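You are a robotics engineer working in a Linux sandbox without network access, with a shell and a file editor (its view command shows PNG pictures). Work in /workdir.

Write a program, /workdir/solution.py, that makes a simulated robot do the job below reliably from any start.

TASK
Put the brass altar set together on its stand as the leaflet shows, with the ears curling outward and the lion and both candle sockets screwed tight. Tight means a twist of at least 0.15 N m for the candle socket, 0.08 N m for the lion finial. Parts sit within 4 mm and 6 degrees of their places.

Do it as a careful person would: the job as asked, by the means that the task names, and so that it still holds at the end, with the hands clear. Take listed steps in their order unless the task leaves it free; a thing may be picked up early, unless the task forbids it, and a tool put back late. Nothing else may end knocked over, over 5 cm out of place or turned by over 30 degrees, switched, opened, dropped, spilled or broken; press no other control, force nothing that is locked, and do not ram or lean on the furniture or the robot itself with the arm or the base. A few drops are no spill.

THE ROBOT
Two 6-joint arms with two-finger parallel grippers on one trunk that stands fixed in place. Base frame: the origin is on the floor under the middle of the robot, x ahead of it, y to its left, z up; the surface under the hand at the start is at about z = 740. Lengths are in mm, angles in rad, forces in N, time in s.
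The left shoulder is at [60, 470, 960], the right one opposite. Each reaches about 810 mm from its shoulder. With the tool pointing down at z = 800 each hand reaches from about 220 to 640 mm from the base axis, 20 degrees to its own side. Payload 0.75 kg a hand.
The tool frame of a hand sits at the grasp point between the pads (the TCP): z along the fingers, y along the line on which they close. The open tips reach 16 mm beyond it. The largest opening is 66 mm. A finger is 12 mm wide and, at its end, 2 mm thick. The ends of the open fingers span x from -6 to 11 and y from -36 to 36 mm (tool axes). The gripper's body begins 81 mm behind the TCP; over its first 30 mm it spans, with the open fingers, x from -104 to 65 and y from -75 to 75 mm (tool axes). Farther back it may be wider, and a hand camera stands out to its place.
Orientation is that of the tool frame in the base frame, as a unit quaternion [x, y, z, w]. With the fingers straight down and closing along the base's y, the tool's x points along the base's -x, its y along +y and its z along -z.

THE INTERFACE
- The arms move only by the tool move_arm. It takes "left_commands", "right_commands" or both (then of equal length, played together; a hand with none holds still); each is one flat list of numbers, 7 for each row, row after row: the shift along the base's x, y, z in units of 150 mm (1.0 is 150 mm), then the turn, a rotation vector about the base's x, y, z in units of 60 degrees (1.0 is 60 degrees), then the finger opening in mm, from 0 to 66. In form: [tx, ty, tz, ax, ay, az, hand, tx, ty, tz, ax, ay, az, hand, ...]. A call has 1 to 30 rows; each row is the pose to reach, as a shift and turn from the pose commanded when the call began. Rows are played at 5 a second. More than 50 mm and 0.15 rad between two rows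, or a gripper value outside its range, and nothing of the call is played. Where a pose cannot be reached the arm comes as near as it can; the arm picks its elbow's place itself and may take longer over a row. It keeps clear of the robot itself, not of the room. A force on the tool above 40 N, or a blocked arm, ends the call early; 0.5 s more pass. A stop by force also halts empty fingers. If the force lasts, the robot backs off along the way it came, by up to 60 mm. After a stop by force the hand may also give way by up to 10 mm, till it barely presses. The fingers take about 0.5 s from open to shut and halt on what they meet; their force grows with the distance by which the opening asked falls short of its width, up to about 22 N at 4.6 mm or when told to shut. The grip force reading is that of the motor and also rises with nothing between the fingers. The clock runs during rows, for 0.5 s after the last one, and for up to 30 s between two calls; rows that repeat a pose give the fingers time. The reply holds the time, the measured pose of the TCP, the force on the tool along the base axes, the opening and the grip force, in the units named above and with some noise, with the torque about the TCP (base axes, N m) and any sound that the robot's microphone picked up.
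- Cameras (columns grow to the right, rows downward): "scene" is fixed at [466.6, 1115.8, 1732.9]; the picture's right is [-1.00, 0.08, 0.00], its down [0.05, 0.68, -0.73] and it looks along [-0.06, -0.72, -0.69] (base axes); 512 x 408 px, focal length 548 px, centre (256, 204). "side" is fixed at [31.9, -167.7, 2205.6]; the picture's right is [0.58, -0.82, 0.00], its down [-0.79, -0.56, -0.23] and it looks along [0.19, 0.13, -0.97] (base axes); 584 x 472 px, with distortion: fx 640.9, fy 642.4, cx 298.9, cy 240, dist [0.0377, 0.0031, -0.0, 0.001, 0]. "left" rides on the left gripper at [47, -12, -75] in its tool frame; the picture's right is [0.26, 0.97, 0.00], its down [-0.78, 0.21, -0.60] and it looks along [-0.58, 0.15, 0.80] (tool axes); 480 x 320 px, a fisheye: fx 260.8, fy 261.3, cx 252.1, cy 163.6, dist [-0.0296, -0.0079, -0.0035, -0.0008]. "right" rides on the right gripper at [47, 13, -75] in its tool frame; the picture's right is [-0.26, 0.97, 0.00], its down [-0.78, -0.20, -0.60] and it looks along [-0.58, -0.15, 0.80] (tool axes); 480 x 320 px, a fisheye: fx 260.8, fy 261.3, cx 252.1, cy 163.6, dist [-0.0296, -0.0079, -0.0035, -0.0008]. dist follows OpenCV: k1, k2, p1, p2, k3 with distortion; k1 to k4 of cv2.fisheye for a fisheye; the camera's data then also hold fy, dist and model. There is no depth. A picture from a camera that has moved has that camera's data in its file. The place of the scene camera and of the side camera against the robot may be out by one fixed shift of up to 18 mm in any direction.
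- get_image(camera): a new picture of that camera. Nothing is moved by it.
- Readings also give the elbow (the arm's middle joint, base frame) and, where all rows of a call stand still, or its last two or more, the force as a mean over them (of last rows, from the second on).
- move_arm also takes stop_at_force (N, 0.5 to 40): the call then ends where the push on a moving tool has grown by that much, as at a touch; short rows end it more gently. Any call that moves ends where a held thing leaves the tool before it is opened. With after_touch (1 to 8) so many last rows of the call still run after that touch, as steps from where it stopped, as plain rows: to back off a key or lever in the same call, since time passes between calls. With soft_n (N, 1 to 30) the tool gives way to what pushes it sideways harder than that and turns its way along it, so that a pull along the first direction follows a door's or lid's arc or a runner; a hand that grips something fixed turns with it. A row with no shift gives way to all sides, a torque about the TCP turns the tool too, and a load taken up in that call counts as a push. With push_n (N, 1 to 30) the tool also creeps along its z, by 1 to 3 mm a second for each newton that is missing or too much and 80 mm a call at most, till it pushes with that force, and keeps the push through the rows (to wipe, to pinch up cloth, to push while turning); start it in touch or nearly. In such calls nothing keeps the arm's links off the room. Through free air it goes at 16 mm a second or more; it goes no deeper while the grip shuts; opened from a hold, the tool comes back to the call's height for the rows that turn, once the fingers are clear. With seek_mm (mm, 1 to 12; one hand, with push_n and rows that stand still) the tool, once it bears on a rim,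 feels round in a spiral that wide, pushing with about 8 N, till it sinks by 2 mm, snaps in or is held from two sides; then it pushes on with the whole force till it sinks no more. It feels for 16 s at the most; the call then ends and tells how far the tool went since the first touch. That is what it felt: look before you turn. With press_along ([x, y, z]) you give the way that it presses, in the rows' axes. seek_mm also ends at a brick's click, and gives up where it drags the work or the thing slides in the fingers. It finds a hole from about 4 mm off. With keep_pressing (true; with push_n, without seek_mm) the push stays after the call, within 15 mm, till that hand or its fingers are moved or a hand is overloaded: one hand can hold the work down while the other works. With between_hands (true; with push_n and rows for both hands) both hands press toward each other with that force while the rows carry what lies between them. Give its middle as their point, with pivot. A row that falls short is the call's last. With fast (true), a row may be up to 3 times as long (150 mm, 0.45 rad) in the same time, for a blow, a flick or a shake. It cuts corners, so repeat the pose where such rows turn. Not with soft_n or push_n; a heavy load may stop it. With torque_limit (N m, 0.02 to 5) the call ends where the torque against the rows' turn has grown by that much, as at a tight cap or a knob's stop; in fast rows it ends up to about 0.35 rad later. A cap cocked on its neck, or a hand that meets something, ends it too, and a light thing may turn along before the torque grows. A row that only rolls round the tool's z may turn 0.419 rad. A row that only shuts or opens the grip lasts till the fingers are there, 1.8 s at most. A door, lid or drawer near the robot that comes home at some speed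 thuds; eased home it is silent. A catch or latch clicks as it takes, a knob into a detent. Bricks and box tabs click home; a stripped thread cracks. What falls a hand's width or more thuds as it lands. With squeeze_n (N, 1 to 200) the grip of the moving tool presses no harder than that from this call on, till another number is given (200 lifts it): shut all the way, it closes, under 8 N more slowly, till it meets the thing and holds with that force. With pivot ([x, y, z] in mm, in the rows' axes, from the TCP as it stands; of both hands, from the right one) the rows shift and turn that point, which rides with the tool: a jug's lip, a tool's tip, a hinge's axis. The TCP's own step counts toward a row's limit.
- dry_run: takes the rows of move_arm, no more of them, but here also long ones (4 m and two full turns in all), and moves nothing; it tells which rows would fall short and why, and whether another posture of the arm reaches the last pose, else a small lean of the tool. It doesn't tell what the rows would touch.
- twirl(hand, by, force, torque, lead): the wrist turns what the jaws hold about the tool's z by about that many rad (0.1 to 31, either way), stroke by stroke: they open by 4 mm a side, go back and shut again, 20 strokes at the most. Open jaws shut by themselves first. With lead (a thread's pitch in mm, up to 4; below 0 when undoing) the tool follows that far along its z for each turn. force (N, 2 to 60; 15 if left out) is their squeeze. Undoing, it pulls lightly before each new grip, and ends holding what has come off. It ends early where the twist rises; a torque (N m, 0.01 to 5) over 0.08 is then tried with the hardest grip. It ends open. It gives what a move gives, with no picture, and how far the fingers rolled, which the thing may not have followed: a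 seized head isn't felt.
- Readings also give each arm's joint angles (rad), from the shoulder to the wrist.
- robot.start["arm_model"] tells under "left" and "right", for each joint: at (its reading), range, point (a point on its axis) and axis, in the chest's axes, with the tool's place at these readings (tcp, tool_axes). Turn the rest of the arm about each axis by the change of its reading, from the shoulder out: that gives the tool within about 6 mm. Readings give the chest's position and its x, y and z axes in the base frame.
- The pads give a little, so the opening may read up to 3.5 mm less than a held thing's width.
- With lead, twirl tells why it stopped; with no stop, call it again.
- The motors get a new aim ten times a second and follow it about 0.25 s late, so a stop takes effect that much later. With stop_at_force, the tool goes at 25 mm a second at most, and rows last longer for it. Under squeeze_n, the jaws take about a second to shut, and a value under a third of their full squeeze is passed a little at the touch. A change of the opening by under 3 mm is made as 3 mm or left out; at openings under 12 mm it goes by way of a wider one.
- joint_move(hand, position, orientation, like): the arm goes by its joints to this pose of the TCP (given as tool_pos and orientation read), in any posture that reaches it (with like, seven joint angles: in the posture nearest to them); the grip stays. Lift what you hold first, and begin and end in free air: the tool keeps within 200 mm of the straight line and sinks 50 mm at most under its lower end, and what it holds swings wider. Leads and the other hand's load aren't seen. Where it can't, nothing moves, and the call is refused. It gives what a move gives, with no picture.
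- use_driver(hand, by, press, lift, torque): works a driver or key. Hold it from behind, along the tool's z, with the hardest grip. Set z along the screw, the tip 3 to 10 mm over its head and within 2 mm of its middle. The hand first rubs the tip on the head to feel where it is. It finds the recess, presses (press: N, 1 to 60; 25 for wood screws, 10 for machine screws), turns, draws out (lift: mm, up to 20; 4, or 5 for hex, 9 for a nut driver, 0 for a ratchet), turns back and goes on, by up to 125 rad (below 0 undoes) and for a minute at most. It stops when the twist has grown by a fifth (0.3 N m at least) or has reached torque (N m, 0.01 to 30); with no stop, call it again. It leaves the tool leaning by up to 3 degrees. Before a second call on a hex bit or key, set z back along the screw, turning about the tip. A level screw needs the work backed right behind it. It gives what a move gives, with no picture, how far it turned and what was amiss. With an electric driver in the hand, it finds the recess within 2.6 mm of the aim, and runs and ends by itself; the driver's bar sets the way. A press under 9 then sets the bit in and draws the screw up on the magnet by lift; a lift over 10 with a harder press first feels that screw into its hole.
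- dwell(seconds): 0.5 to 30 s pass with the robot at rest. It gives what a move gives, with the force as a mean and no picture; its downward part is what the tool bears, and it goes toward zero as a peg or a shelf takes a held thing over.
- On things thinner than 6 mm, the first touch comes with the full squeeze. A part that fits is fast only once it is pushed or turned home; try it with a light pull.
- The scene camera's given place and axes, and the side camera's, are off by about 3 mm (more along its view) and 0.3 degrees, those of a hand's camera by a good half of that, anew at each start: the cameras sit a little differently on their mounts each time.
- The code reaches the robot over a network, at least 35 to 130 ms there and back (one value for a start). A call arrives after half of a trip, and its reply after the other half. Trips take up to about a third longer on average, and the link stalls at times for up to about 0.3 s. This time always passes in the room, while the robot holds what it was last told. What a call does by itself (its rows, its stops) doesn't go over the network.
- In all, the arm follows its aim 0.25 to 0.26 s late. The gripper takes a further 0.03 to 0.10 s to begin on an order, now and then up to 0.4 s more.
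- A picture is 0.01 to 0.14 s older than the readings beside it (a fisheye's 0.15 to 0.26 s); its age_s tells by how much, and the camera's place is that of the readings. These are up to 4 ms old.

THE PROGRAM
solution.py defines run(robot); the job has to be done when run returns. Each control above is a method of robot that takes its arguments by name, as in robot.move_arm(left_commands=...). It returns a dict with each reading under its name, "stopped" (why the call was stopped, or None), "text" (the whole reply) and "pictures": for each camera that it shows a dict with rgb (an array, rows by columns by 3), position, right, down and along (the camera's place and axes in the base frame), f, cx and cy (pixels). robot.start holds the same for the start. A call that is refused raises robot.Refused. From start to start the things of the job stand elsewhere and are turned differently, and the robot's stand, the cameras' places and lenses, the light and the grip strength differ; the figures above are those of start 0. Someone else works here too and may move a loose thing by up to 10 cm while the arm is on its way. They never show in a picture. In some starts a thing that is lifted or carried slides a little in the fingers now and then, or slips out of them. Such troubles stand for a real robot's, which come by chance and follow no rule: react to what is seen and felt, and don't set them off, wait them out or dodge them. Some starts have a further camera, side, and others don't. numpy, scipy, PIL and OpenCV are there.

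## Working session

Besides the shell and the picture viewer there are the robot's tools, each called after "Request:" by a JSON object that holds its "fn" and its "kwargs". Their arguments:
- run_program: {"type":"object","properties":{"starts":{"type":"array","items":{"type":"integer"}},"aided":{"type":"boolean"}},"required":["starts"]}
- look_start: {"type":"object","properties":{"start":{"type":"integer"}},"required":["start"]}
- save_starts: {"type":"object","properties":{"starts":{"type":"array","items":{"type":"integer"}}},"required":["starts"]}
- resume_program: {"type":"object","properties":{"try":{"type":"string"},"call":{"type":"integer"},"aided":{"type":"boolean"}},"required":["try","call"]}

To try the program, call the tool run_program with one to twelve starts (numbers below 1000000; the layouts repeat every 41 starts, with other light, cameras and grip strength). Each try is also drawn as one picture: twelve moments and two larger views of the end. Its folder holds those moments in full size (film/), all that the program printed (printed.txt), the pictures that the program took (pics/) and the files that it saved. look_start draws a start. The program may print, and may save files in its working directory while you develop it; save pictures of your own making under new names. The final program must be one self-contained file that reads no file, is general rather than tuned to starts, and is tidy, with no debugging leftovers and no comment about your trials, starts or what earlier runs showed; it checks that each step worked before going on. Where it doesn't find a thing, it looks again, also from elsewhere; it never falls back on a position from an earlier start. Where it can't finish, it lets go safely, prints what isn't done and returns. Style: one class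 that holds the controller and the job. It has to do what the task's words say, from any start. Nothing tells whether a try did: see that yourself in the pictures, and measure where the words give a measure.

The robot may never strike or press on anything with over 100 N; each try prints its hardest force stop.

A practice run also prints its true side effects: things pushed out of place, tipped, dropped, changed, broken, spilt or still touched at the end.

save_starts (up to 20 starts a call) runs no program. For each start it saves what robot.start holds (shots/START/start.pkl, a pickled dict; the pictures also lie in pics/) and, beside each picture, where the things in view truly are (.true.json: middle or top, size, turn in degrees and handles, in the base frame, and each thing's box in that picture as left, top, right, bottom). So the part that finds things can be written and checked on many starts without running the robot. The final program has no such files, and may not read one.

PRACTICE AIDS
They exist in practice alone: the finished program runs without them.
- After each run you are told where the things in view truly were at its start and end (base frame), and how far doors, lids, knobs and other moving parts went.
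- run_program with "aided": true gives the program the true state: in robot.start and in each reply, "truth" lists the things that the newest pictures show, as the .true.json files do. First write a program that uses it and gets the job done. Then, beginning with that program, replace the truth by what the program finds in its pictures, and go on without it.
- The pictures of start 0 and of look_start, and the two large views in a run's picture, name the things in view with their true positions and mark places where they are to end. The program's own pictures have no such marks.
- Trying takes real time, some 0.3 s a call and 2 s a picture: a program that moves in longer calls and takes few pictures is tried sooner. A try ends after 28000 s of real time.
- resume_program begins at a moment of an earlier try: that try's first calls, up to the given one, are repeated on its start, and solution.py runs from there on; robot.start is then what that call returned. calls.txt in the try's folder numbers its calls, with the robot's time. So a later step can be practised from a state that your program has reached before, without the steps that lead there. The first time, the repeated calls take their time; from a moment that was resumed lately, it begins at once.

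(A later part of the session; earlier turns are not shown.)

```bash
cd /workdir; sed -n 274,312p src/g_work.py; cat src/d_parts.py
```

```text
    def place(self, arm, seat):
        """Sets the held thing into its seat, or down on the table."""
        thing, lines, depth = arm.held, [], seat.rise - seat.rest
        holds = [self.grip_on(thing)]
        costs = self.seat_costs(arm, thing, seat, holds) + self.sway(arm, thing, seat, holds, self.where(thing))
        seat.turn = self.turns_at(seat, thing)[costs[0].argmin()]
        self.park(self.other(arm))
        self.travel(arm, self.joints(arm, self.over(seat, thing, seat.rise + 20)))
        for _ in range(4):
            arm.way_out = [(max(25, seat.rise + 15), 0)]
            self.align(arm, seat, lines)
            height = self.lower(arm, seat, seat.rise - min(9, depth + 3), 3.0)
            if not seat.base or height < seat.rise - min(3, depth / 2):
                self.park(self.other(arm))
                if depth < 7 or seat.snug or any(self.lower(arm, seat, -push, 8.0) < push / 2 + 3 for push in (3, 8)):
                    return self.release(arm, seat)
            self.line(arm, self.over(seat, thing, seat.rise + 8), speed=6.0, learn=False)
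        arm.way_out, arm.misses = [(20, 0)], arm.misses + 1
        raise RuntimeError(f"the {thing.kind} doesn't go in")

    def press_home(self, arm, seat):
        """Presses the held thing straight down into a snug seat, harder whenever it sticks."""
        height, arm.press = self.offset(arm.held, seat)[2], 4.0
        for _ in range(10):
            if height < 1.5 or arm.press > 25:
                break
            before, height = height, self.lower(arm, seat, max(height - 4, -2), 3.0)
            arm.press += 4.0 * (height > before - 2.5)
        arm.press = 0.0
        self.play(arm, arm.q[None], learn=False)
        if height > seat.rise - 3:
            raise RuntimeError(f"the {arm.held.kind} doesn't go in")

    def release(self, arm, seat):
        """Leaves the held thing in the seat that it has entered, and checks that it sits."""
        thing = arm.held
        if seat.snug:
            self.press_home(arm, seat)
        self.let_go(arm, seat)
from c_arm import *


# ---------------------------------------------------------------- the parts

def bored(profile, bore=4.6, n=36):
    top = profile[-1][1]
    return turned([(bore, 0)] + profile + [(bore, top), (bore - 0.8, top - 1)], n=n)


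def grips(point, width, pitches, yaws=(0,), bite=6.0, cost=0.0):
    """Tool poses in a part's frame that pinch it level at a point, which lies bite beyond the TCP."""
    return [Rec(T=at(*point, yaw * DEG) @ pose(turn=(0, -pitch * DEG, 0)) @ DOWN @ at(-2.5, 0, -bite),
                point=np.array(point, float), width=width, cost=cost + 0.5 * (pitch * DEG) ** 2)
            for pitch in pitches for yaw in yaws]


def opening_for(width):
    return min(width + 16, 66)


def lying(shape, dip=0.0, roll=0.0):
    """A part's pose on its side over the origin, with its top dipping so many degrees."""
    T = pose(turn=(0, (90 + dip) * DEG, 0)) @ at(yaw=roll * DEG)
    points = carry(T, shape.V)
    return pose(-np.r_[(points.min(0) + points.max(0))[:2] / 2, points[:, 2].min()]) @ T


def part(pieces, solids, kg=0.0, turns=24, holds=(), sides=(), stands=True, thread=None, drags=()):
    """A kind of part. It looks the same after each of so many turns; sides are its ways to lie (dip, roll), and
    drags are holds that only serve to slide it along the table."""
    shape = mesh(pieces)
    holds = [hold for hold in holds if clearance(hold.T, GRIPPER_BALLS, solids) > 4]
    spots = np.r_[shape.V, shape.V[shape.Q].mean(1)]
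    balls, apart = [], np.full(len(spots), np.inf)
    while len(balls) < 20 or apart.max() > 16 and len(balls) < 70:
        balls.append(np.r_[spots[apart.argmax()], 3.0])
        apart = np.minimum(apart, length(spots - balls[-1][:3]))
    rests = [np.eye(4)] * stands + [lying(shape, *side) for side in sides]
    return Rec(mesh=shape, solids=solids, kg=kg, turns=turns, holds=holds, drags=holds + list(drags), thread=thread,
               balls=np.array(balls), rests=rests, footing=length(carry(rests[0], shape.V)[:, :2]).max(),
               stuff=np.bincount(shape.stuff).argmax())


def threaded(turns, firm, press, height, width, bite, flats=None, purchase=1.0):
    """A part that runs down its thread in so many turns and is tight at a firm twist (N m, with a margin and at the
    least). It is pressed down (N, at first and at most) and turned by a grip at a height, at best with the fingers on
    flats at these angles. Purchase is the twist that its base takes for each N on it before it turns along."""
    return Rec(turns=turns, firm=firm, press=press, flats=flats, purchase=purchase,
               holds=grips((0, 0, height), width, (0, 8, 15, 25, 35, 45, 55, -8, -15, -25, -35, -45), bite=bite))


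STAND_FLOOR, STAND_TOP, STICK_X, ROD_TOP = 24.2, 31.0, 138.2, 163.8
EAR_BAND = [(-4.5, 0, 4.5, 0), (-4.5, 19.3, 4.5, 19.3), (-6.1, 19.9, 7, 19.4), (0, 38.5, 13.8, 35.6),
            (2.3, 45.7, 13.7, 45.7), (1.2, 57.2, 12.4, 56.9), (4.1, 69, 14.8, 65.8), (11.9, 82.4, 16.8, 70),
            (19.5, 84.7, 22.7, 67.7), (28.1, 82.2, 29.4, 72.9)]
FINGER_RINGS = [(-80.3, -14.1, 15.8, 7.9, 29), (-60.7, -16, 20.2, 6.4, 26.1), (-50.3, -23.8, 29.9, 6, 25.6),
                (-35.2, -19.1, 19.3, 4.9, 22.8), (-26.2, -16, 17.3, 4.1, 19.8), (16, -1.1, 8.8, 0, 1.5)]
FINGERS = [mesh([loft([[(x1, s * y1, z), (x0, s * y1, z), (x0, s * y0, z), (x1, s * y0, z)][::s]
                       for z, x0, x1, y0, y1 in FINGER_RINGS], DARK)]) for s in (1, -1)]
ANY_PITCH = (-90, -75, -60, -45, -30, -15, 0, 15, 30, 45, 60, 75, 90)

KINDS = {
    "stand": part(
        [boxy([(1, 1, 11), (190, 58, 11), (190, 58, STAND_TOP), (175, 41, STAND_TOP)], WOOD, capped=False),
         boxy([(97, 54, STAND_TOP), (43.2, 32.2, STAND_TOP), (43.2, 32.2, STAND_FLOOR), (1, 1, STAND_FLOOR)],
              [WOOD, WOOD, RED], capped=False)]
        + [turned([(52, STAND_TOP), (37.4, STAND_TOP), (37.4, STAND_FLOOR), (1, STAND_FLOOR)], [WOOD, WOOD, RED], 48,
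                  at(x), False) for x in (-STICK_X, STICK_X)],
        [solid(190, 58, 0, STAND_TOP)], turns=2),
    "rack": part([boxy([(100, 30, 0), (100, 30, 24)], PINE)], [solid(100, 30, 0, 24)], turns=2),
    "burner": part(
        [boxy([(41.1, 30.2, 0), (41.1, 30.2, 9)]),
         boxy([(29.9, 16.9, 34.8, 11.9), (42.2, 30.8, 36.6, 15.5), (50.6, 33.1, 53.4, 21), (52.8, 36.4, 62.8, 22.5),
               (49.6, 33.7, 73, 21.3), (38.5, 26.1, 87.7, 16.8), (38.6, 26.2, 97.3, 16.2), (40.2, 27.6, 100.9, 17.3),
               (40.6, 28, 102.6, 18.7), (35.9, 25, 102.7, 16.2), (34.8, 24.6, 86.4, 14.6)])]
        + [boxy([(9, 7.8, 54.3), (9, 7.8, 76.9), (5.5, 4.7, 76.9), (5.5, 4.7, 60)], place=at(x)) for x in (-59.2, 59.2)]
        + [turned([(5.2, 9), (5.2, 35)], n=12, place=at(x, y)) for x in (-30, 30) for y in (-20, 20)],
        [solid(41, 30, 0, 40), solid(53, 36.5, 36, 78, 21), solid(41, 28, 78, 103, 16), solid(68, 8, 54, 77)],
        0.5, 2, grips((0, 0, 95), 56, (-55, -45, -30, -15, 0, 15, 30, 45, 55, 65), bite=6),
        drags=grips((37.5, 0, 95), 5, (-60, -50, -35, -20, 0, 20, 35, 50, 60), (90, 270), 9, 1.0)
        + grips((61, 0, 67), 16, (30, 45, 60, 75), (180,), 11, 1.0)),
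    "ear": part(
        [loft([[(x1, 3.8, z1), (x0, 3.8, z0), (x0, -3.8, z0), (x1, -3.8, z1)] for x0, z0, x1, z1 in EAR_BAND], BRASS)],
        [solid(10, 4, 0, 66, x=4), solid(13, 4, 66, 85, x=16)],
        0.06, 1, grips((6.5, 0, 55), 7.5, ANY_PITCH, (0, 180), 8) + grips((10, 0, 69), 7.5, ANY_PITCH, (0, 180), 8, 0.7)
        + grips((4, 0, 29), 7.5, (-135, -110, -90, -70, 70, 90, 110, 135), (0, 180), 8, 0.3)
        + grips((7, 0, 52), 11.5, (-120, -105, -90, -75, -60, 60, 75, 90, 105, 120), (90, 270), 14, 1.5),
        [(0, 90), (0, -90)], stands=False),
    "lid": part(
        [boxy([(35, 23, 0, 14.8), (35, 23.5, 5.9, 13), (39.6, 27.2, 6, 17.3), (40.6, 28.1, 15.8, 18.6),
               (35.4, 23.9, 20.3, 14.4), (27.4, 19.2, 28.4, 12), (13.2, 11.9, 33.9, 6.7)]),
         turned([(2.1, 30), (2.1, 42.6)], STEEL, 12)],
        [solid(41, 28, 0, 19, 16), solid(29, 20, 19, 33, 12), drum(3, 33, 43)],
        0.12, 2, grips((0, 0, 13.5), 56, (-45, -30, -15, 0, 15, 30, 45, 55), bite=12)
        + grips((0, 0, 40), 4, (-45, -30, 0, 30, 45, 60), range(0, 180, 20), 14, 2.0)),
    "lion": part(
        [turned([(3.5, 4), (3.8, 0), (13.8, 0), (13.8, 9.5)]), blob((-3.5, 0, 18.7), (12.1, 9, 7.8), 1.6),
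         blob((3.4, 0, 25.5), (8.7, 8.6, 9.1)), blob((4.2, 0, 37.5), (9.5, 9.6, 11.5), -2.4),
         blob((12.5, 0, 36.9), (5.7, 5, 4.1)), blob((-12.5, 0, 28.6), (3.8, 3.7, 10.6))]
        + [blob((5.2, y, 48.1), (2.3, 2.3, 2.3)) for y in (-7.8, 7.8)]
        + [loft([circle(2.5, 9.5, 12) + (10.9, y, 0), circle(2.5, 27, 12) + (7.9, y, 0)], BRASS) for y in (-6.1, 6.1)],
        [drum(14, 0, 10), solid(17, 10, 10, 50, 9, x=1)],
        0.08, 1, grips((0, 0, 6), 27.6, (-135, -110, -90, -75, -60, -50, -40, -32, 32, 40, 50, 60, 75, 90, 110, 135),
                       (60, 75, 90, 105, 120, 240, 255, 270, 285, 300), 10)
        + grips((0, 0, 5.5), 26, (-45, -30, -15, 0, 15, 30, 45, 60), (-22.5, 22.5, 157.5, 202.5), 12.5),
        [(7.5, 90), (7.5, -90)],
        thread=threaded(6.25, (0.21, 0.15), (11, 14), 5.5, 27, 12.5, np.array([-22.5, 22.5]) * DEG)),
    "foot": part(
        [turned([(35, 0), (36, 8.5), (32, 8.7), (32.5, 12.1), (27.2, 15.4), (19, 21.6), (12.6, 29.4), (12.2, 35.7),
                 (13.2, 37.6), (14.3, 40), (13.4, 41.8)], n=48), turned([(2.8, 38), (2.8, ROD_TOP)], STEEL, 16)],
        [drum(36, 0, 14), drum(22, 14, 24), drum(14.5, 24, 42), drum(3, 42, 164)],
        0.3, 24, grips((0, 0, 100), 6, ANY_PITCH, bite=8) + grips((0, 0, 37), 27, ANY_PITCH, bite=10)
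        + grips((0, 0, 125), 6, (-75, -68, -60, 60, 68, 75), bite=11, cost=0.5), [(11.4, 0)]),
    "baluster": part(
        [bored([(13.4, 0), (14.7, 1.9), (17.5, 6.3), (19.8, 12.2), (20.5, 17.1), (19.2, 23.9), (16.8, 29.1),
                (12.6, 36.5), (11.9, 42.1), (12.5, 46)])],
        [drum(20.5, 0, 30), drum(14, 30, 46)],
        0.15, 24, grips((0, 0, 20), 41, ANY_PITCH, bite=8) + grips((0, 0, 41), 25, ANY_PITCH, bite=10), [(10, 0)]),
    "catcher": part(
        [bored([(11.9, 0), (19.6, 3), (31.1, 8.2), (42.4, 12.2), (42.7, 13.3), (30, 9.1), (18, 6), (10.2, 6.6),
                (10.4, 22.6), (12, 25.1), (12.6, 26)], n=48)],
        [drum(20, 0, 7), drum(43, 7, 13.5), drum(12.6, 13, 26)],
        0.12, 24, grips((0, 0, 20), 23, (-45, -30, -15, 0, 15, 30, 45, 55), bite=10)),
    "sleeve": part(
        [bored([(12.4, 0), (12.5, 3.6), (9.2, 7.8), (9.8, 16.5), (11.9, 19.7), (9.1, 25.1), (10.3, 32.6),
                (11.8, 36.3), (12.5, 40)])],
        [drum(12.5, 0, 40)], 0.06, 24, grips((0, 0, 24), 23, ANY_PITCH, bite=8), [(0, 0)]),
    "socket": part(
        [turned([(12.4, 0), (13.4, 11.8), (12.3, 13.5), (13.1, 29.6), (15.2, 31.6), (15.6, 32), (10.3, 32),
                 (10.3, 15)])],
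        [drum(13.5, 0, 29), drum(15.6, 29, 32)], 0.06, 24, grips((0, 0, 19), 27, ANY_PITCH, bite=9), [(-4, 0)],
        thread=threaded(4.1, (0.25, 0.17), (10, 25), 20, 28, 11, purchase=0.0125)),
    "candle": part(
        [turned([(7.8, 0), (7.8, 65.6), (3.1, 71.9)], RED, 24)],
        [drum(8, 0, 76)], 0.015, 24,
        grips((0, 0, 52), 16, ANY_PITCH, bite=8)
        + grips((0, 0, 31), 16, (-105, -90, -75, -60, 60, 75, 90, 105), bite=8), [(0, 0)]),
}
RACK_SLOTS = [("candle", -80), ("ear", -32.3), ("ear", 23.6), ("candle", 80)]
RACKED = ("ear", "candle")
RACK_FLOOR = 5.0


def spot_at(T):
    """A place on the table, as a seat."""
    return Rec(base=None, T=T, rise=0.0, play=2.0, rest=0.0, snug=False)


def seats_on(stand):
    """The parts' places in the leaflet's order. A part enters its seat from rise above it, has some play there, and
    stays at rest above it until it is screwed down. A snug one has to be pressed home."""
    def seat(kind, base, T, rise, play, rest=0.0, snug=False):
        seats.append(Rec(kind=kind, base=base, T=T, rise=rise, play=play, rest=rest, snug=snug, thing=None,
                         turn=np.eye(4), turned=0.0, done=False))
        return seats[-1]

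    seats, ground = [], Rec(thing=stand, base=None, done=True)
    burner = seat("burner", ground, at(z=STAND_FLOOR), 6.8, 1.5)
    for yaw in (0, np.pi):
        seat("ear", burner, at(yaw=yaw) @ at(59.2, 0, 58.8), 18.2, 0.8)
    seat("lion", seat("lid", burner, at(z=96.4), 6.2, 1.0), at(z=34.6, yaw=5 * DEG), 8.0, 0.6, 6.2)
    feet = [seat("foot", ground, at(x, 0, STAND_FLOOR), 6.8, 1.0) for x in (-STICK_X, STICK_X)]
    for kind, z in (("baluster", 41.8), ("catcher", 87.8), ("sleeve", 113.8)):
        for foot in feet:
            seat(kind, foot, at(z=z), ROD_TOP - z, 0.8)
    for socket in [seat("socket", foot, at(z=153.8), ROD_TOP - 153.8, 0.6, 3.8) for foot in feet]:
        seat("candle", socket, at(z=15), 17, 1.2, snug=True)
    return seats
```

```bash
cd /workdir; cat src/f_plan.py
```

```text
    # ------------------------------------------------------------ planning

    def solids(self, without=()):
        """The solids of the things that stand about."""
        return self.ghosts + [entry for thing in self.things for entry in placed(thing.form.solids, thing.T)
                              if not (thing.lost or thing.holder or any(thing is other for other in without))]

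    @contextlib.contextmanager
    def supposing(self, ghosts):
        """Plans as if these solids stood there already."""
        self.ghosts = list(ghosts)
        yield
        self.ghosts = []

    def fixed_solids(self, arm, parked=False):
        """The table, the robot's platform and the other arm, as it stands or at its rest."""
        other = self.other(arm)
        links = self.links(other, REST * MIRROR[other.hand] if parked else None)
        limbs = [(links[5] @ at(-20, 0, -105), np.array([88, 78, 122]), 30)]
        limbs += [(links[link] @ at(z=150), np.array([55, 55, 195]), 55) for link in (1, 2)]
        return [solid(2000, 2000, 0, TABLE_Z)] + ROBOT_SOLIDS + limbs

    def free_space(self, T, balls, solids):
        """For each pose, how far balls that ride on it are from the solids and from things that aren't of the job."""
        cells = np.rint((carry(T, balls[:, :3]) - np.r_[GRID[0, 0], TABLE_Z + CELL]) / (2 * CELL)).astype(int)
        room = self.room[tuple(np.moveaxis(np.clip(cells, 0, np.array(self.room.shape) - 1), -1, 0))]
        return np.minimum(clearance(T, balls, solids), (room - balls[:, 3] - CELL).min(-1))

    def strain(self, arm, P, load=0.0, limit=LIFTING):
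        """How awkward tool poses are for an arm's joints, and for its shoulder's motor under a load."""
        q = self.joints(arm, P)
        ends = (ramp(q - LOWER, *MARGINS[0]) + ramp(UPPER - q, *MARGINS[1])).sum(-1) + ramp(wrist_lead(q), 65, 100)
        if load > HEAVY:
            ends = ends + ramp(limit - weight_torques(q, load)[..., 1], 0, limit - LIFTING + 1.4)
        return 1.5 * ends + 2 * ramp(q[..., 4], 7 * DEG, 28 * DEG) + 0.15 * q[..., 3] ** 2 + 0.03 * q[..., 5] ** 2

    def crowding(self, arm, P, opening, thing, bases):
        """How closely the arm passes other things at these tool poses; the fingers may be near the thing's bases."""
        fixed, others = self.fixed_solids(arm, True), self.solids([thing, *bases])
        below = [entry for base in bases for entry in placed(base.form.solids, base.T)]
        cost = 2 * ramp(self.free_space(P, GRIPPER_BALLS, fixed + others + below), 3, 25)
        rows = np.flatnonzero(np.isfinite(cost))
        P, fingers = P[rows], finger_balls(opening)
        links = self.links(arm, self.joints(arm, P))
        cost[rows] += (2 * ramp(self.free_space(P, fingers, others + fixed[1:]), 1.5, 14)
                       + 0.5 * ramp(clearance(P, fingers, below + fixed[:1]), 0, 5)
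                       + sum(ramp(self.free_space(links[link], balls, fixed + others + below), 8, 35)
                             for link, balls in LINK_BALLS))
        return cost

    def grip_costs(self, arm, thing, places, holds, rise, bases=(), keep=24, limit=LIFTING):
        """The cost of each hold at each place, and of the way up from it, for each of the places' like turns."""
        P = places[:, None] @ np.array([hold.T for hold in holds])[:, None]
        stages = [(0, 0), (rise + 20, 0), (35, 35), (17, 17)] + [(h, 0) for h in np.arange(25, rise + 10, 30)]
        cost = self.strain(arm, P, thing.form.kg, limit)
        for stage in stages[1:3]:
            rows = np.isfinite(cost)
            cost[rows] = np.maximum(cost[rows], self.strain(arm, raised(P[rows], *stage)))
        cost[cost > np.sort(cost, -1)[..., min(keep, cost.shape[-1]) - 1, None]] = np.inf
        widths, worst = np.array([hold.width for hold in holds])[:, None], np.zeros(cost.shape)
        for width, stage in itertools.product(np.unique(widths), stages):
            rows = np.isfinite(cost + worst) & (widths == width)
            if rows.any():
                worst[rows] = np.maximum(worst[rows], self.crowding(arm, raised(P[rows], *stage), opening_for(width),
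                                                                    thing, bases))
        return cost + worst

    def goal(self, seat):
        if seat.base is None:
            return seat.T
        return (seat.base.thing.T if seat.base.thing else self.goal(seat.base)) @ seat.T

    def turns_at(self, seat, thing):
        """The ways in which a thing may be turned in a seat. The lion may face either ear."""
        count = 2 if thing.kind == "lion" and seat.base else thing.form.turns
        return at(yaw=np.arange(count) * 2 * np.pi / count)

    def bases_of(self, seat):
        """The things under a seat."""
        bases = [] if seat.base is None else [seat.base.thing] + self.bases_of(seat.base)
        return bases + [s.thing for s in self.seats if seat.base is s.base and s.done and s.T[2, 3] < seat.T[2, 3]]

    def pick_costs(self, arm, thing):
        places = thing.T @ at(yaw=np.arange(thing.form.turns) * 2 * np.pi / thing.form.turns)
        bases, rise = (self.bases_of(thing.seat), thing.seat.rise) if thing.seat else ([], 15)
        bases = bases + [self.rack] * (not self.rack.lost and thing.kind in RACKED)
        return self.grip_costs(arm, thing, places[None], thing.form.holds, rise, bases)[0], places

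    def seat_costs(self, arm, thing, seat, holds):
        places = self.goal(seat) @ self.turns_at(seat, thing)
        return self.grip_costs(arm, thing, places[None], holds, seat.rise, self.bases_of(seat), limit=LOWERING)[0]

    def sway(self, arm, thing, seat, holds, starts):
        """The cost of tilting a heavy thing, which would swing in the pads, on the way from its start to a seat."""
        tools = np.array([hold.T for hold in holds])[:, None]
        first = self.joints(arm, starts[..., None, :, :] @ tools)
        last = self.joints(arm, self.goal(seat) @ self.turns_at(seat, thing) @ tools)
        tilt = lean_of(self.tool(arm, (first + last) / 2) @ inverse(tools))
        return (thing.form.kg > HEAVY) * (tilt / (28 * DEG)) ** 2

    @staticmethod
    def grip_on(thing):
        """The hold in which a thing truly is."""
        return Rec(T=inverse(thing.T), width=thing.holder.hold.width)

    def spare_places(self, thing, count):
        """Poses at which a thing could be set down on the table."""
        form = thing.form
        cells = GRID[::2, ::2][self.bare > form.mesh.radius + 15]
        cells = cells[(cells[:, 0] > 240) & (length(cells - (400, 0)) < 520)]
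        cells = cells[self.rng.permutation(len(cells))[:12 * count]]
        apart = clearance(at(*cells.T, TABLE_Z + 10), np.zeros((1, 4)), self.solids([thing]), 150.0)
        cells = cells[apart > form.footing + 22][:count]
        rests = np.array(form.rests[:3 if form.turns == 1 else 1])
        yaws = self.rng.uniform(0, 2 * np.pi, len(cells))
        return at(*cells.T, TABLE_Z, yaws) @ rests[self.rng.integers(len(rests), size=len(cells))]

    def relay_costs(self, thing, holds):
        """Places on the table, and what each hold costs each arm there."""
        places = self.spare_places(thing, 60 if thing.form.turns > 2 else 240)
        turned = places[:, None] @ at(yaw=np.arange(thing.form.turns) * 2 * np.pi / thing.form.turns)
        costs = [self.grip_costs(arm, thing, turned, holds, 15, keep=2).min(2) for arm in self.arms]
        return places, np.stack(costs, 1)

    def swap_costs(self, thing, holds):
        """Poses in the air, and for each pair of a left and a right hold the best pose to change hands and its cost."""
        count = 1500
        poses = pose(self.rng.uniform((280, -200, 860), (560, 250, 1060), (count, 3)),
                     Rotation.from_quat(self.rng.normal(size=(count, 4))).as_rotvec())
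        tools, solids = np.array([hold.T for hold in holds]), self.solids([thing])
        costs, hand = [], np.r_[GRIPPER_BALLS[::2], finger_balls(30)[::4]]
        for arm in self.arms:
            P = poses @ tools[:, None]
            cost = self.strain(arm, P)
            cost[cost > 1.5] = np.inf
            rows = np.isfinite(cost)
            space = self.free_space(P[rows], hand, solids + self.fixed_solids(arm)[:-3])
            cost[rows] += self.strain(arm, raised(P[rows], 0, 45)) + ramp(space, 35, 40)
            costs.append(cost + 0.004 * (poses[:, 2, 3] - 860))
        balls = [np.r_[GRIPPER_BALLS + [0, 0, 0, 10], finger_balls(opening_for(hold.width)), finger_balls(hold.width)]
                 for hold in holds]
        spots = [carry(hold.T, b[:, :3]) for hold, b in zip(holds, balls)]
        total, best = np.full((2, len(holds), len(holds)), np.inf)
        for h, k in itertools.product(range(len(holds)), repeat=2):
            both = costs[0][h] + costs[1][k]
            if tools[h, :3, 2] @ tools[k, :3, 2] < 0.2 and both.min() < 3:
                apart = (cdist(spots[h], spots[k]) - balls[h][:, 3:] - balls[k][:, 3]).min()
                total[h, k], best[h, k] = both.min() + ramp(apart, 3, 10), both.argmin()
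        return poses[np.where(np.isfinite(total), best, 0).astype(int)], total

    def pinches(self, thing, count=2500, pitches=12):
        """The best of many level pinches across a lying thing. It may turn in them, so they only serve to drag it."""
        points, ahead = carry(thing.T, thing.form.mesh.V[::3]), self.rng.uniform(-16, 16, count)
        spots = at(*points.mean(0) + 2 * UP, self.rng.uniform(0, 2 * np.pi, count)) @ at(ahead)
        local = carry(inverse(spots), points)
        across = np.ma.array(local[..., 1], mask=abs(local[..., 0]) > 7)
        low, high = across.min(1).filled(0), across.max(1).filled(0)
        tilts = pose(turn=self.rng.uniform(-50, 50, (pitches, count, 1)) * [0, DEG, 0])
        P = (spots @ at(y=(low + high) / 2) @ tilts @ DOWN @ at(-2.5, 0, -12)).reshape(-1, 4, 4)
        widths = np.tile(high - low, pitches)
        own = np.where(abs(widths - 31) < 24, 0.5 + np.tile(abs(ahead), pitches) / 16 + (widths > 38), np.inf)
        holds = []
        for arm in self.arms:
            cost = own + self.strain(arm, P)
            rows = np.flatnonzero(np.isfinite(cost))[:5000]
            cost = cost[rows] + self.crowding(arm, P[rows], 62, thing, [])
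            holds += [Rec(T=inverse(thing.T) @ P[k], width=round(widths[k]), cost=own[k])
                      for k in rows[np.argsort(cost)[:min(8, np.isfinite(cost).sum())]]]
        return holds

    def slide_leg(self, thing, ends, ghosts):
        """The best way to drag a thing straight along the table, to where it can be lifted."""
        form, count, lies = thing.form, 400, lean_of(thing.T) > 0.1
        moves = at(*self.rng.uniform(-260, 260, (2, count)), 0, self.rng.normal(0, 40 if lies else 15, count) * DEG)
        places = about(pose(thing.T[:3, 3]), moves) @ thing.T
        ways = np.array([between(thing.T, place, np.linspace(0, 1, 16)) for place in places])
        cells = np.rint((ways[:, -1, :2, 3] - GRID[0, 0]) / (2 * CELL)).astype(int)
        space = self.free_space(ways[:, 1:], form.balls, self.solids([thing]) + ROBOT_SOLIDS).min(1)
        keep = (space > 5) & (self.bare[tuple(np.clip(cells, 0, np.array(self.bare.shape) - 1).T)] > 45)
        ways, turns = ways[keep], at(yaw=np.arange(form.turns) * 2 * np.pi / form.turns)
        holds, legs = self.pinches(thing) if lies else form.drags, [Rec(cost=np.inf)]
        if not (holds and len(ways)):
            return legs[0]
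        with self.supposing(ghosts):
            onward = np.min([self.grip_costs(arm, thing, ways[:, -1, None] @ turns, form.holds, 15).min(2) + end
                             for arm, end in zip(self.arms, ends)], (0, 2))
        onward += (RELAY_COST + ramp(space[keep], 5, 20) + 0.005 * length(moves[keep, :3, 3])
                   + abs(yaw_of(moves[keep])) * (0.5 if lies else 2))
        for arm, turn in itertools.product(self.arms, turns[:1] if lies else turns):
            costs = self.grip_costs(arm, thing, ways[:, ::5] @ turn, holds, -10, limit=DRAGGING).max(2)
            costs += onward[:, None] + [hold.cost + self.shun(thing, arm, hold) for hold in holds]
            for p, h in np.argwhere(costs <= costs.min(initial=1e3))[:1]:
                legs.append(Rec(cost=costs[p, h], arm=arm, hold=holds[h], slide=(turn, ways[p, -1])))
        return min(legs, key=lambda leg: leg.cost)

    def shun(self, thing, arm, hold):
        """The cost of a grip for the times that it has failed."""
        return 0.7 * sum(entry[0] is thing and entry[1] is arm and entry[2] is hold for entry in self.shunned)

    def plan(self, thing, seat, relay=True, ghosts=()):
        """The cheapest way for a thing to its seat: straight, or with changes of grip on the table or in the air.
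        Gives the cost and the first leg: its arm and hold, and the seat, or the pose and hold to change hands in.
        Without a seat, the thing is to go to a place on the table where it can be taken in spite of the ghosts."""
        holds = list(thing.form.holds)
        own = np.array([hold.cost for hold in holds])
        if thing.holder:
            holds.append(self.grip_on(thing))
            own, picks = np.r_[own, np.inf], np.full((2, len(holds)), np.inf)
            picks[HANDS.index(thing.holder.hand), -1], starts = 0, [self.where(thing)] * 2
        else:
            options = [self.pick_costs(arm, thing) for arm in self.arms]
            picks = np.array([costs.min(1) + own for costs, _ in options])
            starts = [places[costs.argmin(1)] for costs, places in options]
        picks += [[self.shun(thing, arm, hold) for hold in holds] for arm in self.arms]
        ends, direct = np.full((2,) + picks.shape, np.inf)
        for a, arm in enumerate(self.arms if seat else ()):
            costs = self.seat_costs(arm, thing, seat, holds)
            ends[a], direct[a] = costs.min(1), picks[a] + (costs + self.sway(arm, thing, seat, holds, starts[a])).min(1)
        a, h = np.unravel_index(np.argmin(direct), direct.shape)
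        legs = [Rec(cost=direct[a, h] + 2.2 * (thing.holder.misses if thing.holder else 0), arm=self.arms[a],
                    hold=holds[h], seat=seat)]
        if relay and legs[0].cost > RELAY_COST + 1.5:
            with self.supposing(ghosts):
                places, there = self.relay_costs(thing, holds)
            poses, swaps = self.swap_costs(thing, holds)
            swaps = np.array([swaps, swaps.T]) + (RELAY_COST if seat and thing.form.kg < HEAVY else np.inf)
            way = RELAY_COST + 0.002 * length(places[:, :3, 3] - self.where(thing)[:3, 3])
            onward = ends if seat else np.zeros(ends.shape)
            for _ in range(3):
                by_table = there + (way + (there + own + onward).min((1, 2)))[:, None, None]
                by_air = swaps + (own + onward[::-1])[:, None]
                onward = np.minimum(onward, np.minimum(by_table.min(0, initial=np.inf), by_air.min(2)))
            if len(places):
                p, a, h = np.unravel_index(np.argmin(by_table + picks), by_table.shape)
                legs.append(Rec(cost=by_table[p, a, h] + picks[a, h], arm=self.arms[a], hold=holds[h],
                                seat=spot_at(places[p])))
            a, h, k = np.unravel_index(np.argmin(by_air + picks[..., None]), by_air.shape)
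            legs.append(Rec(cost=by_air[a, h, k] + picks[a, h], arm=self.arms[a], hold=holds[h],
                            swap=(poses[(h, k)[::1 - 2 * a]], holds[k])))
            if not (thing.holder or thing.seat) and (thing.form.kg > HEAVY or lean_of(thing.T) > 1) and picks.min() > 2:
                legs.append(self.slide_leg(thing, own + onward, ghosts))
        return min(legs, key=lambda leg: leg.cost)

    def best_stroke(self, seat):
        """The arm, the hold and the falling yaws, 5 degrees apart, of the best stroke for screwing a part."""
        thing, holds, options = seat.thing, seat.thing.form.thread.holds, []
        yaws = -np.arange(144) * 5 * DEG
        places = pose(thing.T[:3, 3]) @ at(yaw=yaws)
        for arm in self.arms:
            costs = self.grip_costs(arm, thing, places[None, :72], holds, -10, self.bases_of(seat), 72)
            for hold, cost in zip(holds, np.tile(costs[0], 2)):
                smooth = np.r_[False, abs(np.diff(self.joints(arm, places @ hold.T), axis=0)).max(1) < 16 * DEG]
                for limit in (1.5, 2.5, 4.0):
                    first = 0
                    for k in range(144):
                        if cost[k] > limit or not smooth[k]:
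                            first = k + 1
                        elif k - first >= 8:
                            effort = 30 / (k - first) + 0.35 * limit + 2 * hold.cost
                            options.append((effort, arm, hold, yaws[first:k + 1]))
        if not options:
            raise RuntimeError(f"no hand can turn the {thing.kind}")
        return min(options, key=lambda option: option[0])[1:]

    def level_ways(self, arm, q):
        """Stops on some ways to these joint angles along which the tool only turns about the upright."""
        start, end = self.tool(arm), self.tool(arm, q)
        yaw, shares, ways = yaw_of(end @ inverse(start)), np.linspace(0, 1, 10), []
        for turn, a, b in itertools.product((yaw, yaw - 2 * np.pi * np.sign(yaw)), *[(0, 25, 50, 90, 140)] * 2):
            spots = np.linspace(start[:3, 3] + a * UP, end[:3, 3] + b * UP, len(shares))
            ways.append(self.joints(arm, pose(spots) @ at(yaw=turn * shares) @ pose(-start[:3, 3]) @ start))
        return ways

    def route(self, arm, q, opening):
        """The shortest of some ways to these joint angles that keeps clear of everything, and its room to spare.
        An empty hand keeps high; a load stays low, and a heavy one, which would swing in the pads, upright."""
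        heavy = arm.held and arm.held.form.kg > HEAVY
        balls = np.r_[GRIPPER_BALLS, finger_balls(arm.gap if arm.held else max(opening, arm.gap))]
        if arm.held:
            balls = np.r_[balls, np.c_[carry(arm.held.T, arm.held.form.balls[:, :3]), arm.held.form.balls[:, 3]]]
        solids, lift = self.solids() + self.fixed_solids(arm), np.array([0, -1, 0.15, 0, 0.85, 0]) * DEG
        ways = [[arm.q + a * lift, q + b * lift] for a, b in itertools.product((0, 3, 6, 10, 15, 22, 30), repeat=2)]
        ways += [[end + self.rng.uniform(0, 35) * lift + self.rng.normal(0, size, 6) * [4, 6, 12, 10, 15, 15] * DEG
                  for end in (arm.q, q)] for size in np.linspace(0.3, 2, 120)]
        ways += self.level_ways(arm, q) if heavy else []
        ways = [np.array([arm.q, *np.clip(way, *ROOMY), q]) for way in ways]
        best = (-np.inf, None)
        for stops in sorted(ways, key=lambda way: length(np.diff(way, axis=0) * [3, 3, 2, 1, 1, 0.5]).sum()):
            count = np.ceil(length(np.diff(stops, axis=0) * [3, 3, 2, 1, 1, 0.6]) / (6 * DEG)).astype(int) + 1
            way = np.concatenate([np.linspace(*ends, n) for *ends, n in zip(stops, stops[1:], count)])
            links = self.links(arm, way)
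            space = np.min([self.free_space(links[link], b, solids) for link, b in LINK_BALLS + [(5, balls)]]
                           + [wrist_lead(way) - 45], 0)
            height = (carry(links[5], balls[:, :3])[..., 2] - balls[:, 3]).min(1) - TABLE_Z
            first, last = (length(links[5][:, :3, 3] - links[5][end, :3, 3]) for end in (0, -1))
            spare = space + 3 - np.minimum(np.minimum(space[0] + 0.15 * first, space[-1] + 0.15 * last), 28)
            if heavy:
                lean = np.arccos(np.clip((links[5] @ arm.held.T)[:, 2, 2], -1, 1))
                spare = np.minimum(spare, 0.5 * (16 - (lean - max(lean[0], lean[-1])) / DEG))
            elif not arm.held:
                wanted = np.minimum(np.minimum(height[0] + 0.6 * first, height[-1] + 0.6 * last), 190)
                spare = np.minimum(spare, 0.05 * (height - wanted + 30))
            best = max(best, (spare.min() + 3 * min(space.min() - min(space[0], space[-1], 3), 0), stops[1:]),
                       key=lambda entry: entry[0])
            if best[0] >= 0:
                break
        return best

    def travel(self, arm, q, opening=None):
        opening = arm.opening if opening is None else opening
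        spare, stops = self.route(arm, q, opening)
        if spare < -3: self.say("travel spare", round(spare, 1))  # dev
        if spare < -20:
            raise RuntimeError(f"the {arm.hand} arm has no free way")
        if self.swing(arm, stops, 24.0 if arm.held else 36.0, opening=opening):
            raise RuntimeError(f"the {arm.hand} arm was stopped on its way")

    def other(self, arm):
        return self.arms[arm is self.arms[0]]

    def park(self, arm):
        if not arm.held and abs(arm.q - REST * MIRROR[arm.hand]).max() > 6 * DEG:
            self.travel(arm, REST * MIRROR[arm.hand])

    def viewpoint(self, arm, points, shunned=(), steep=0.0, nearest=140.0):
        """Joint angles, with a free way there, at which an arm's camera shows some points well: from across the
        shunned lines of sight, and with a sight that falls by about so much. None if there are none."""
        count, middle = 8000, np.mean(points, 0)
        sight = unit(self.rng.normal(size=(count, 3)))
        sight[:, 2] = -abs(sight[:, 2])
        far = self.rng.uniform(nearest, nearest + 300, count)
        right = unit(cross(sight, self.rng.normal(size=(count, 3))))
        eye = pose(middle - far[:, None] * sight)
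        eye[:, :3, :3] = np.stack([right, cross(sight, right), sight], -1)
        P = eye @ pose(turn=(-14 * DEG, 0, 0)) @ inverse(arm.mount)
        q = self.joints(arm, P)
        cost = 0.5 * self.strain(arm, P) + far / 80 + 4 * (sight[:, 2] + steep) ** 2
        cost[((q < ROOMY[0]) | (q > ROOMY[1])).any(1)] = np.inf
        cost += sum(3 * (sight @ line) ** 2 for line in shunned)
        order = np.argsort(cost)[:500]
        order = order[np.isfinite(cost[order])]
        P, eye, cost = P[order], eye[order, :3, 3], cost[order]
        solids, q = self.solids() + self.fixed_solids(arm), self.joints(arm, P)
        links, other = self.links(arm, q), self.other(arm)
        for link, balls in LINK_BALLS + [(5, np.r_[GRIPPER_BALLS, finger_balls(66)])]:
            cost += ramp(self.free_space(links[link], balls, solids), 25, 40)
        balls = np.r_[GRIPPER_BALLS, finger_balls(other.gap)]
        spots = carry(self.tool(other), balls[:, :3])
        for point in points:
            rays = unit(eye - point)
            reach = np.clip((spots - point) @ rays.T, 0, 500)
            miss = length((spots - point)[:, None] - reach[..., None] * rays) - balls[:, 3:]
            marks = pose(point + rays[:, None] * np.arange(16, 220, 6)[:, None])
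            hidden = (miss.min(0) < 1) | (clearance(marks, np.zeros((1, 4)), self.solids(), 5.0).min(1) < 0)
            cost += 6.0 * hidden / len(points)
        return next((q[k] for k in np.argsort(cost)[:6] if np.isfinite(cost[k]) and self.route(arm, q[k], 66)[0] > -8),
                    None)
```

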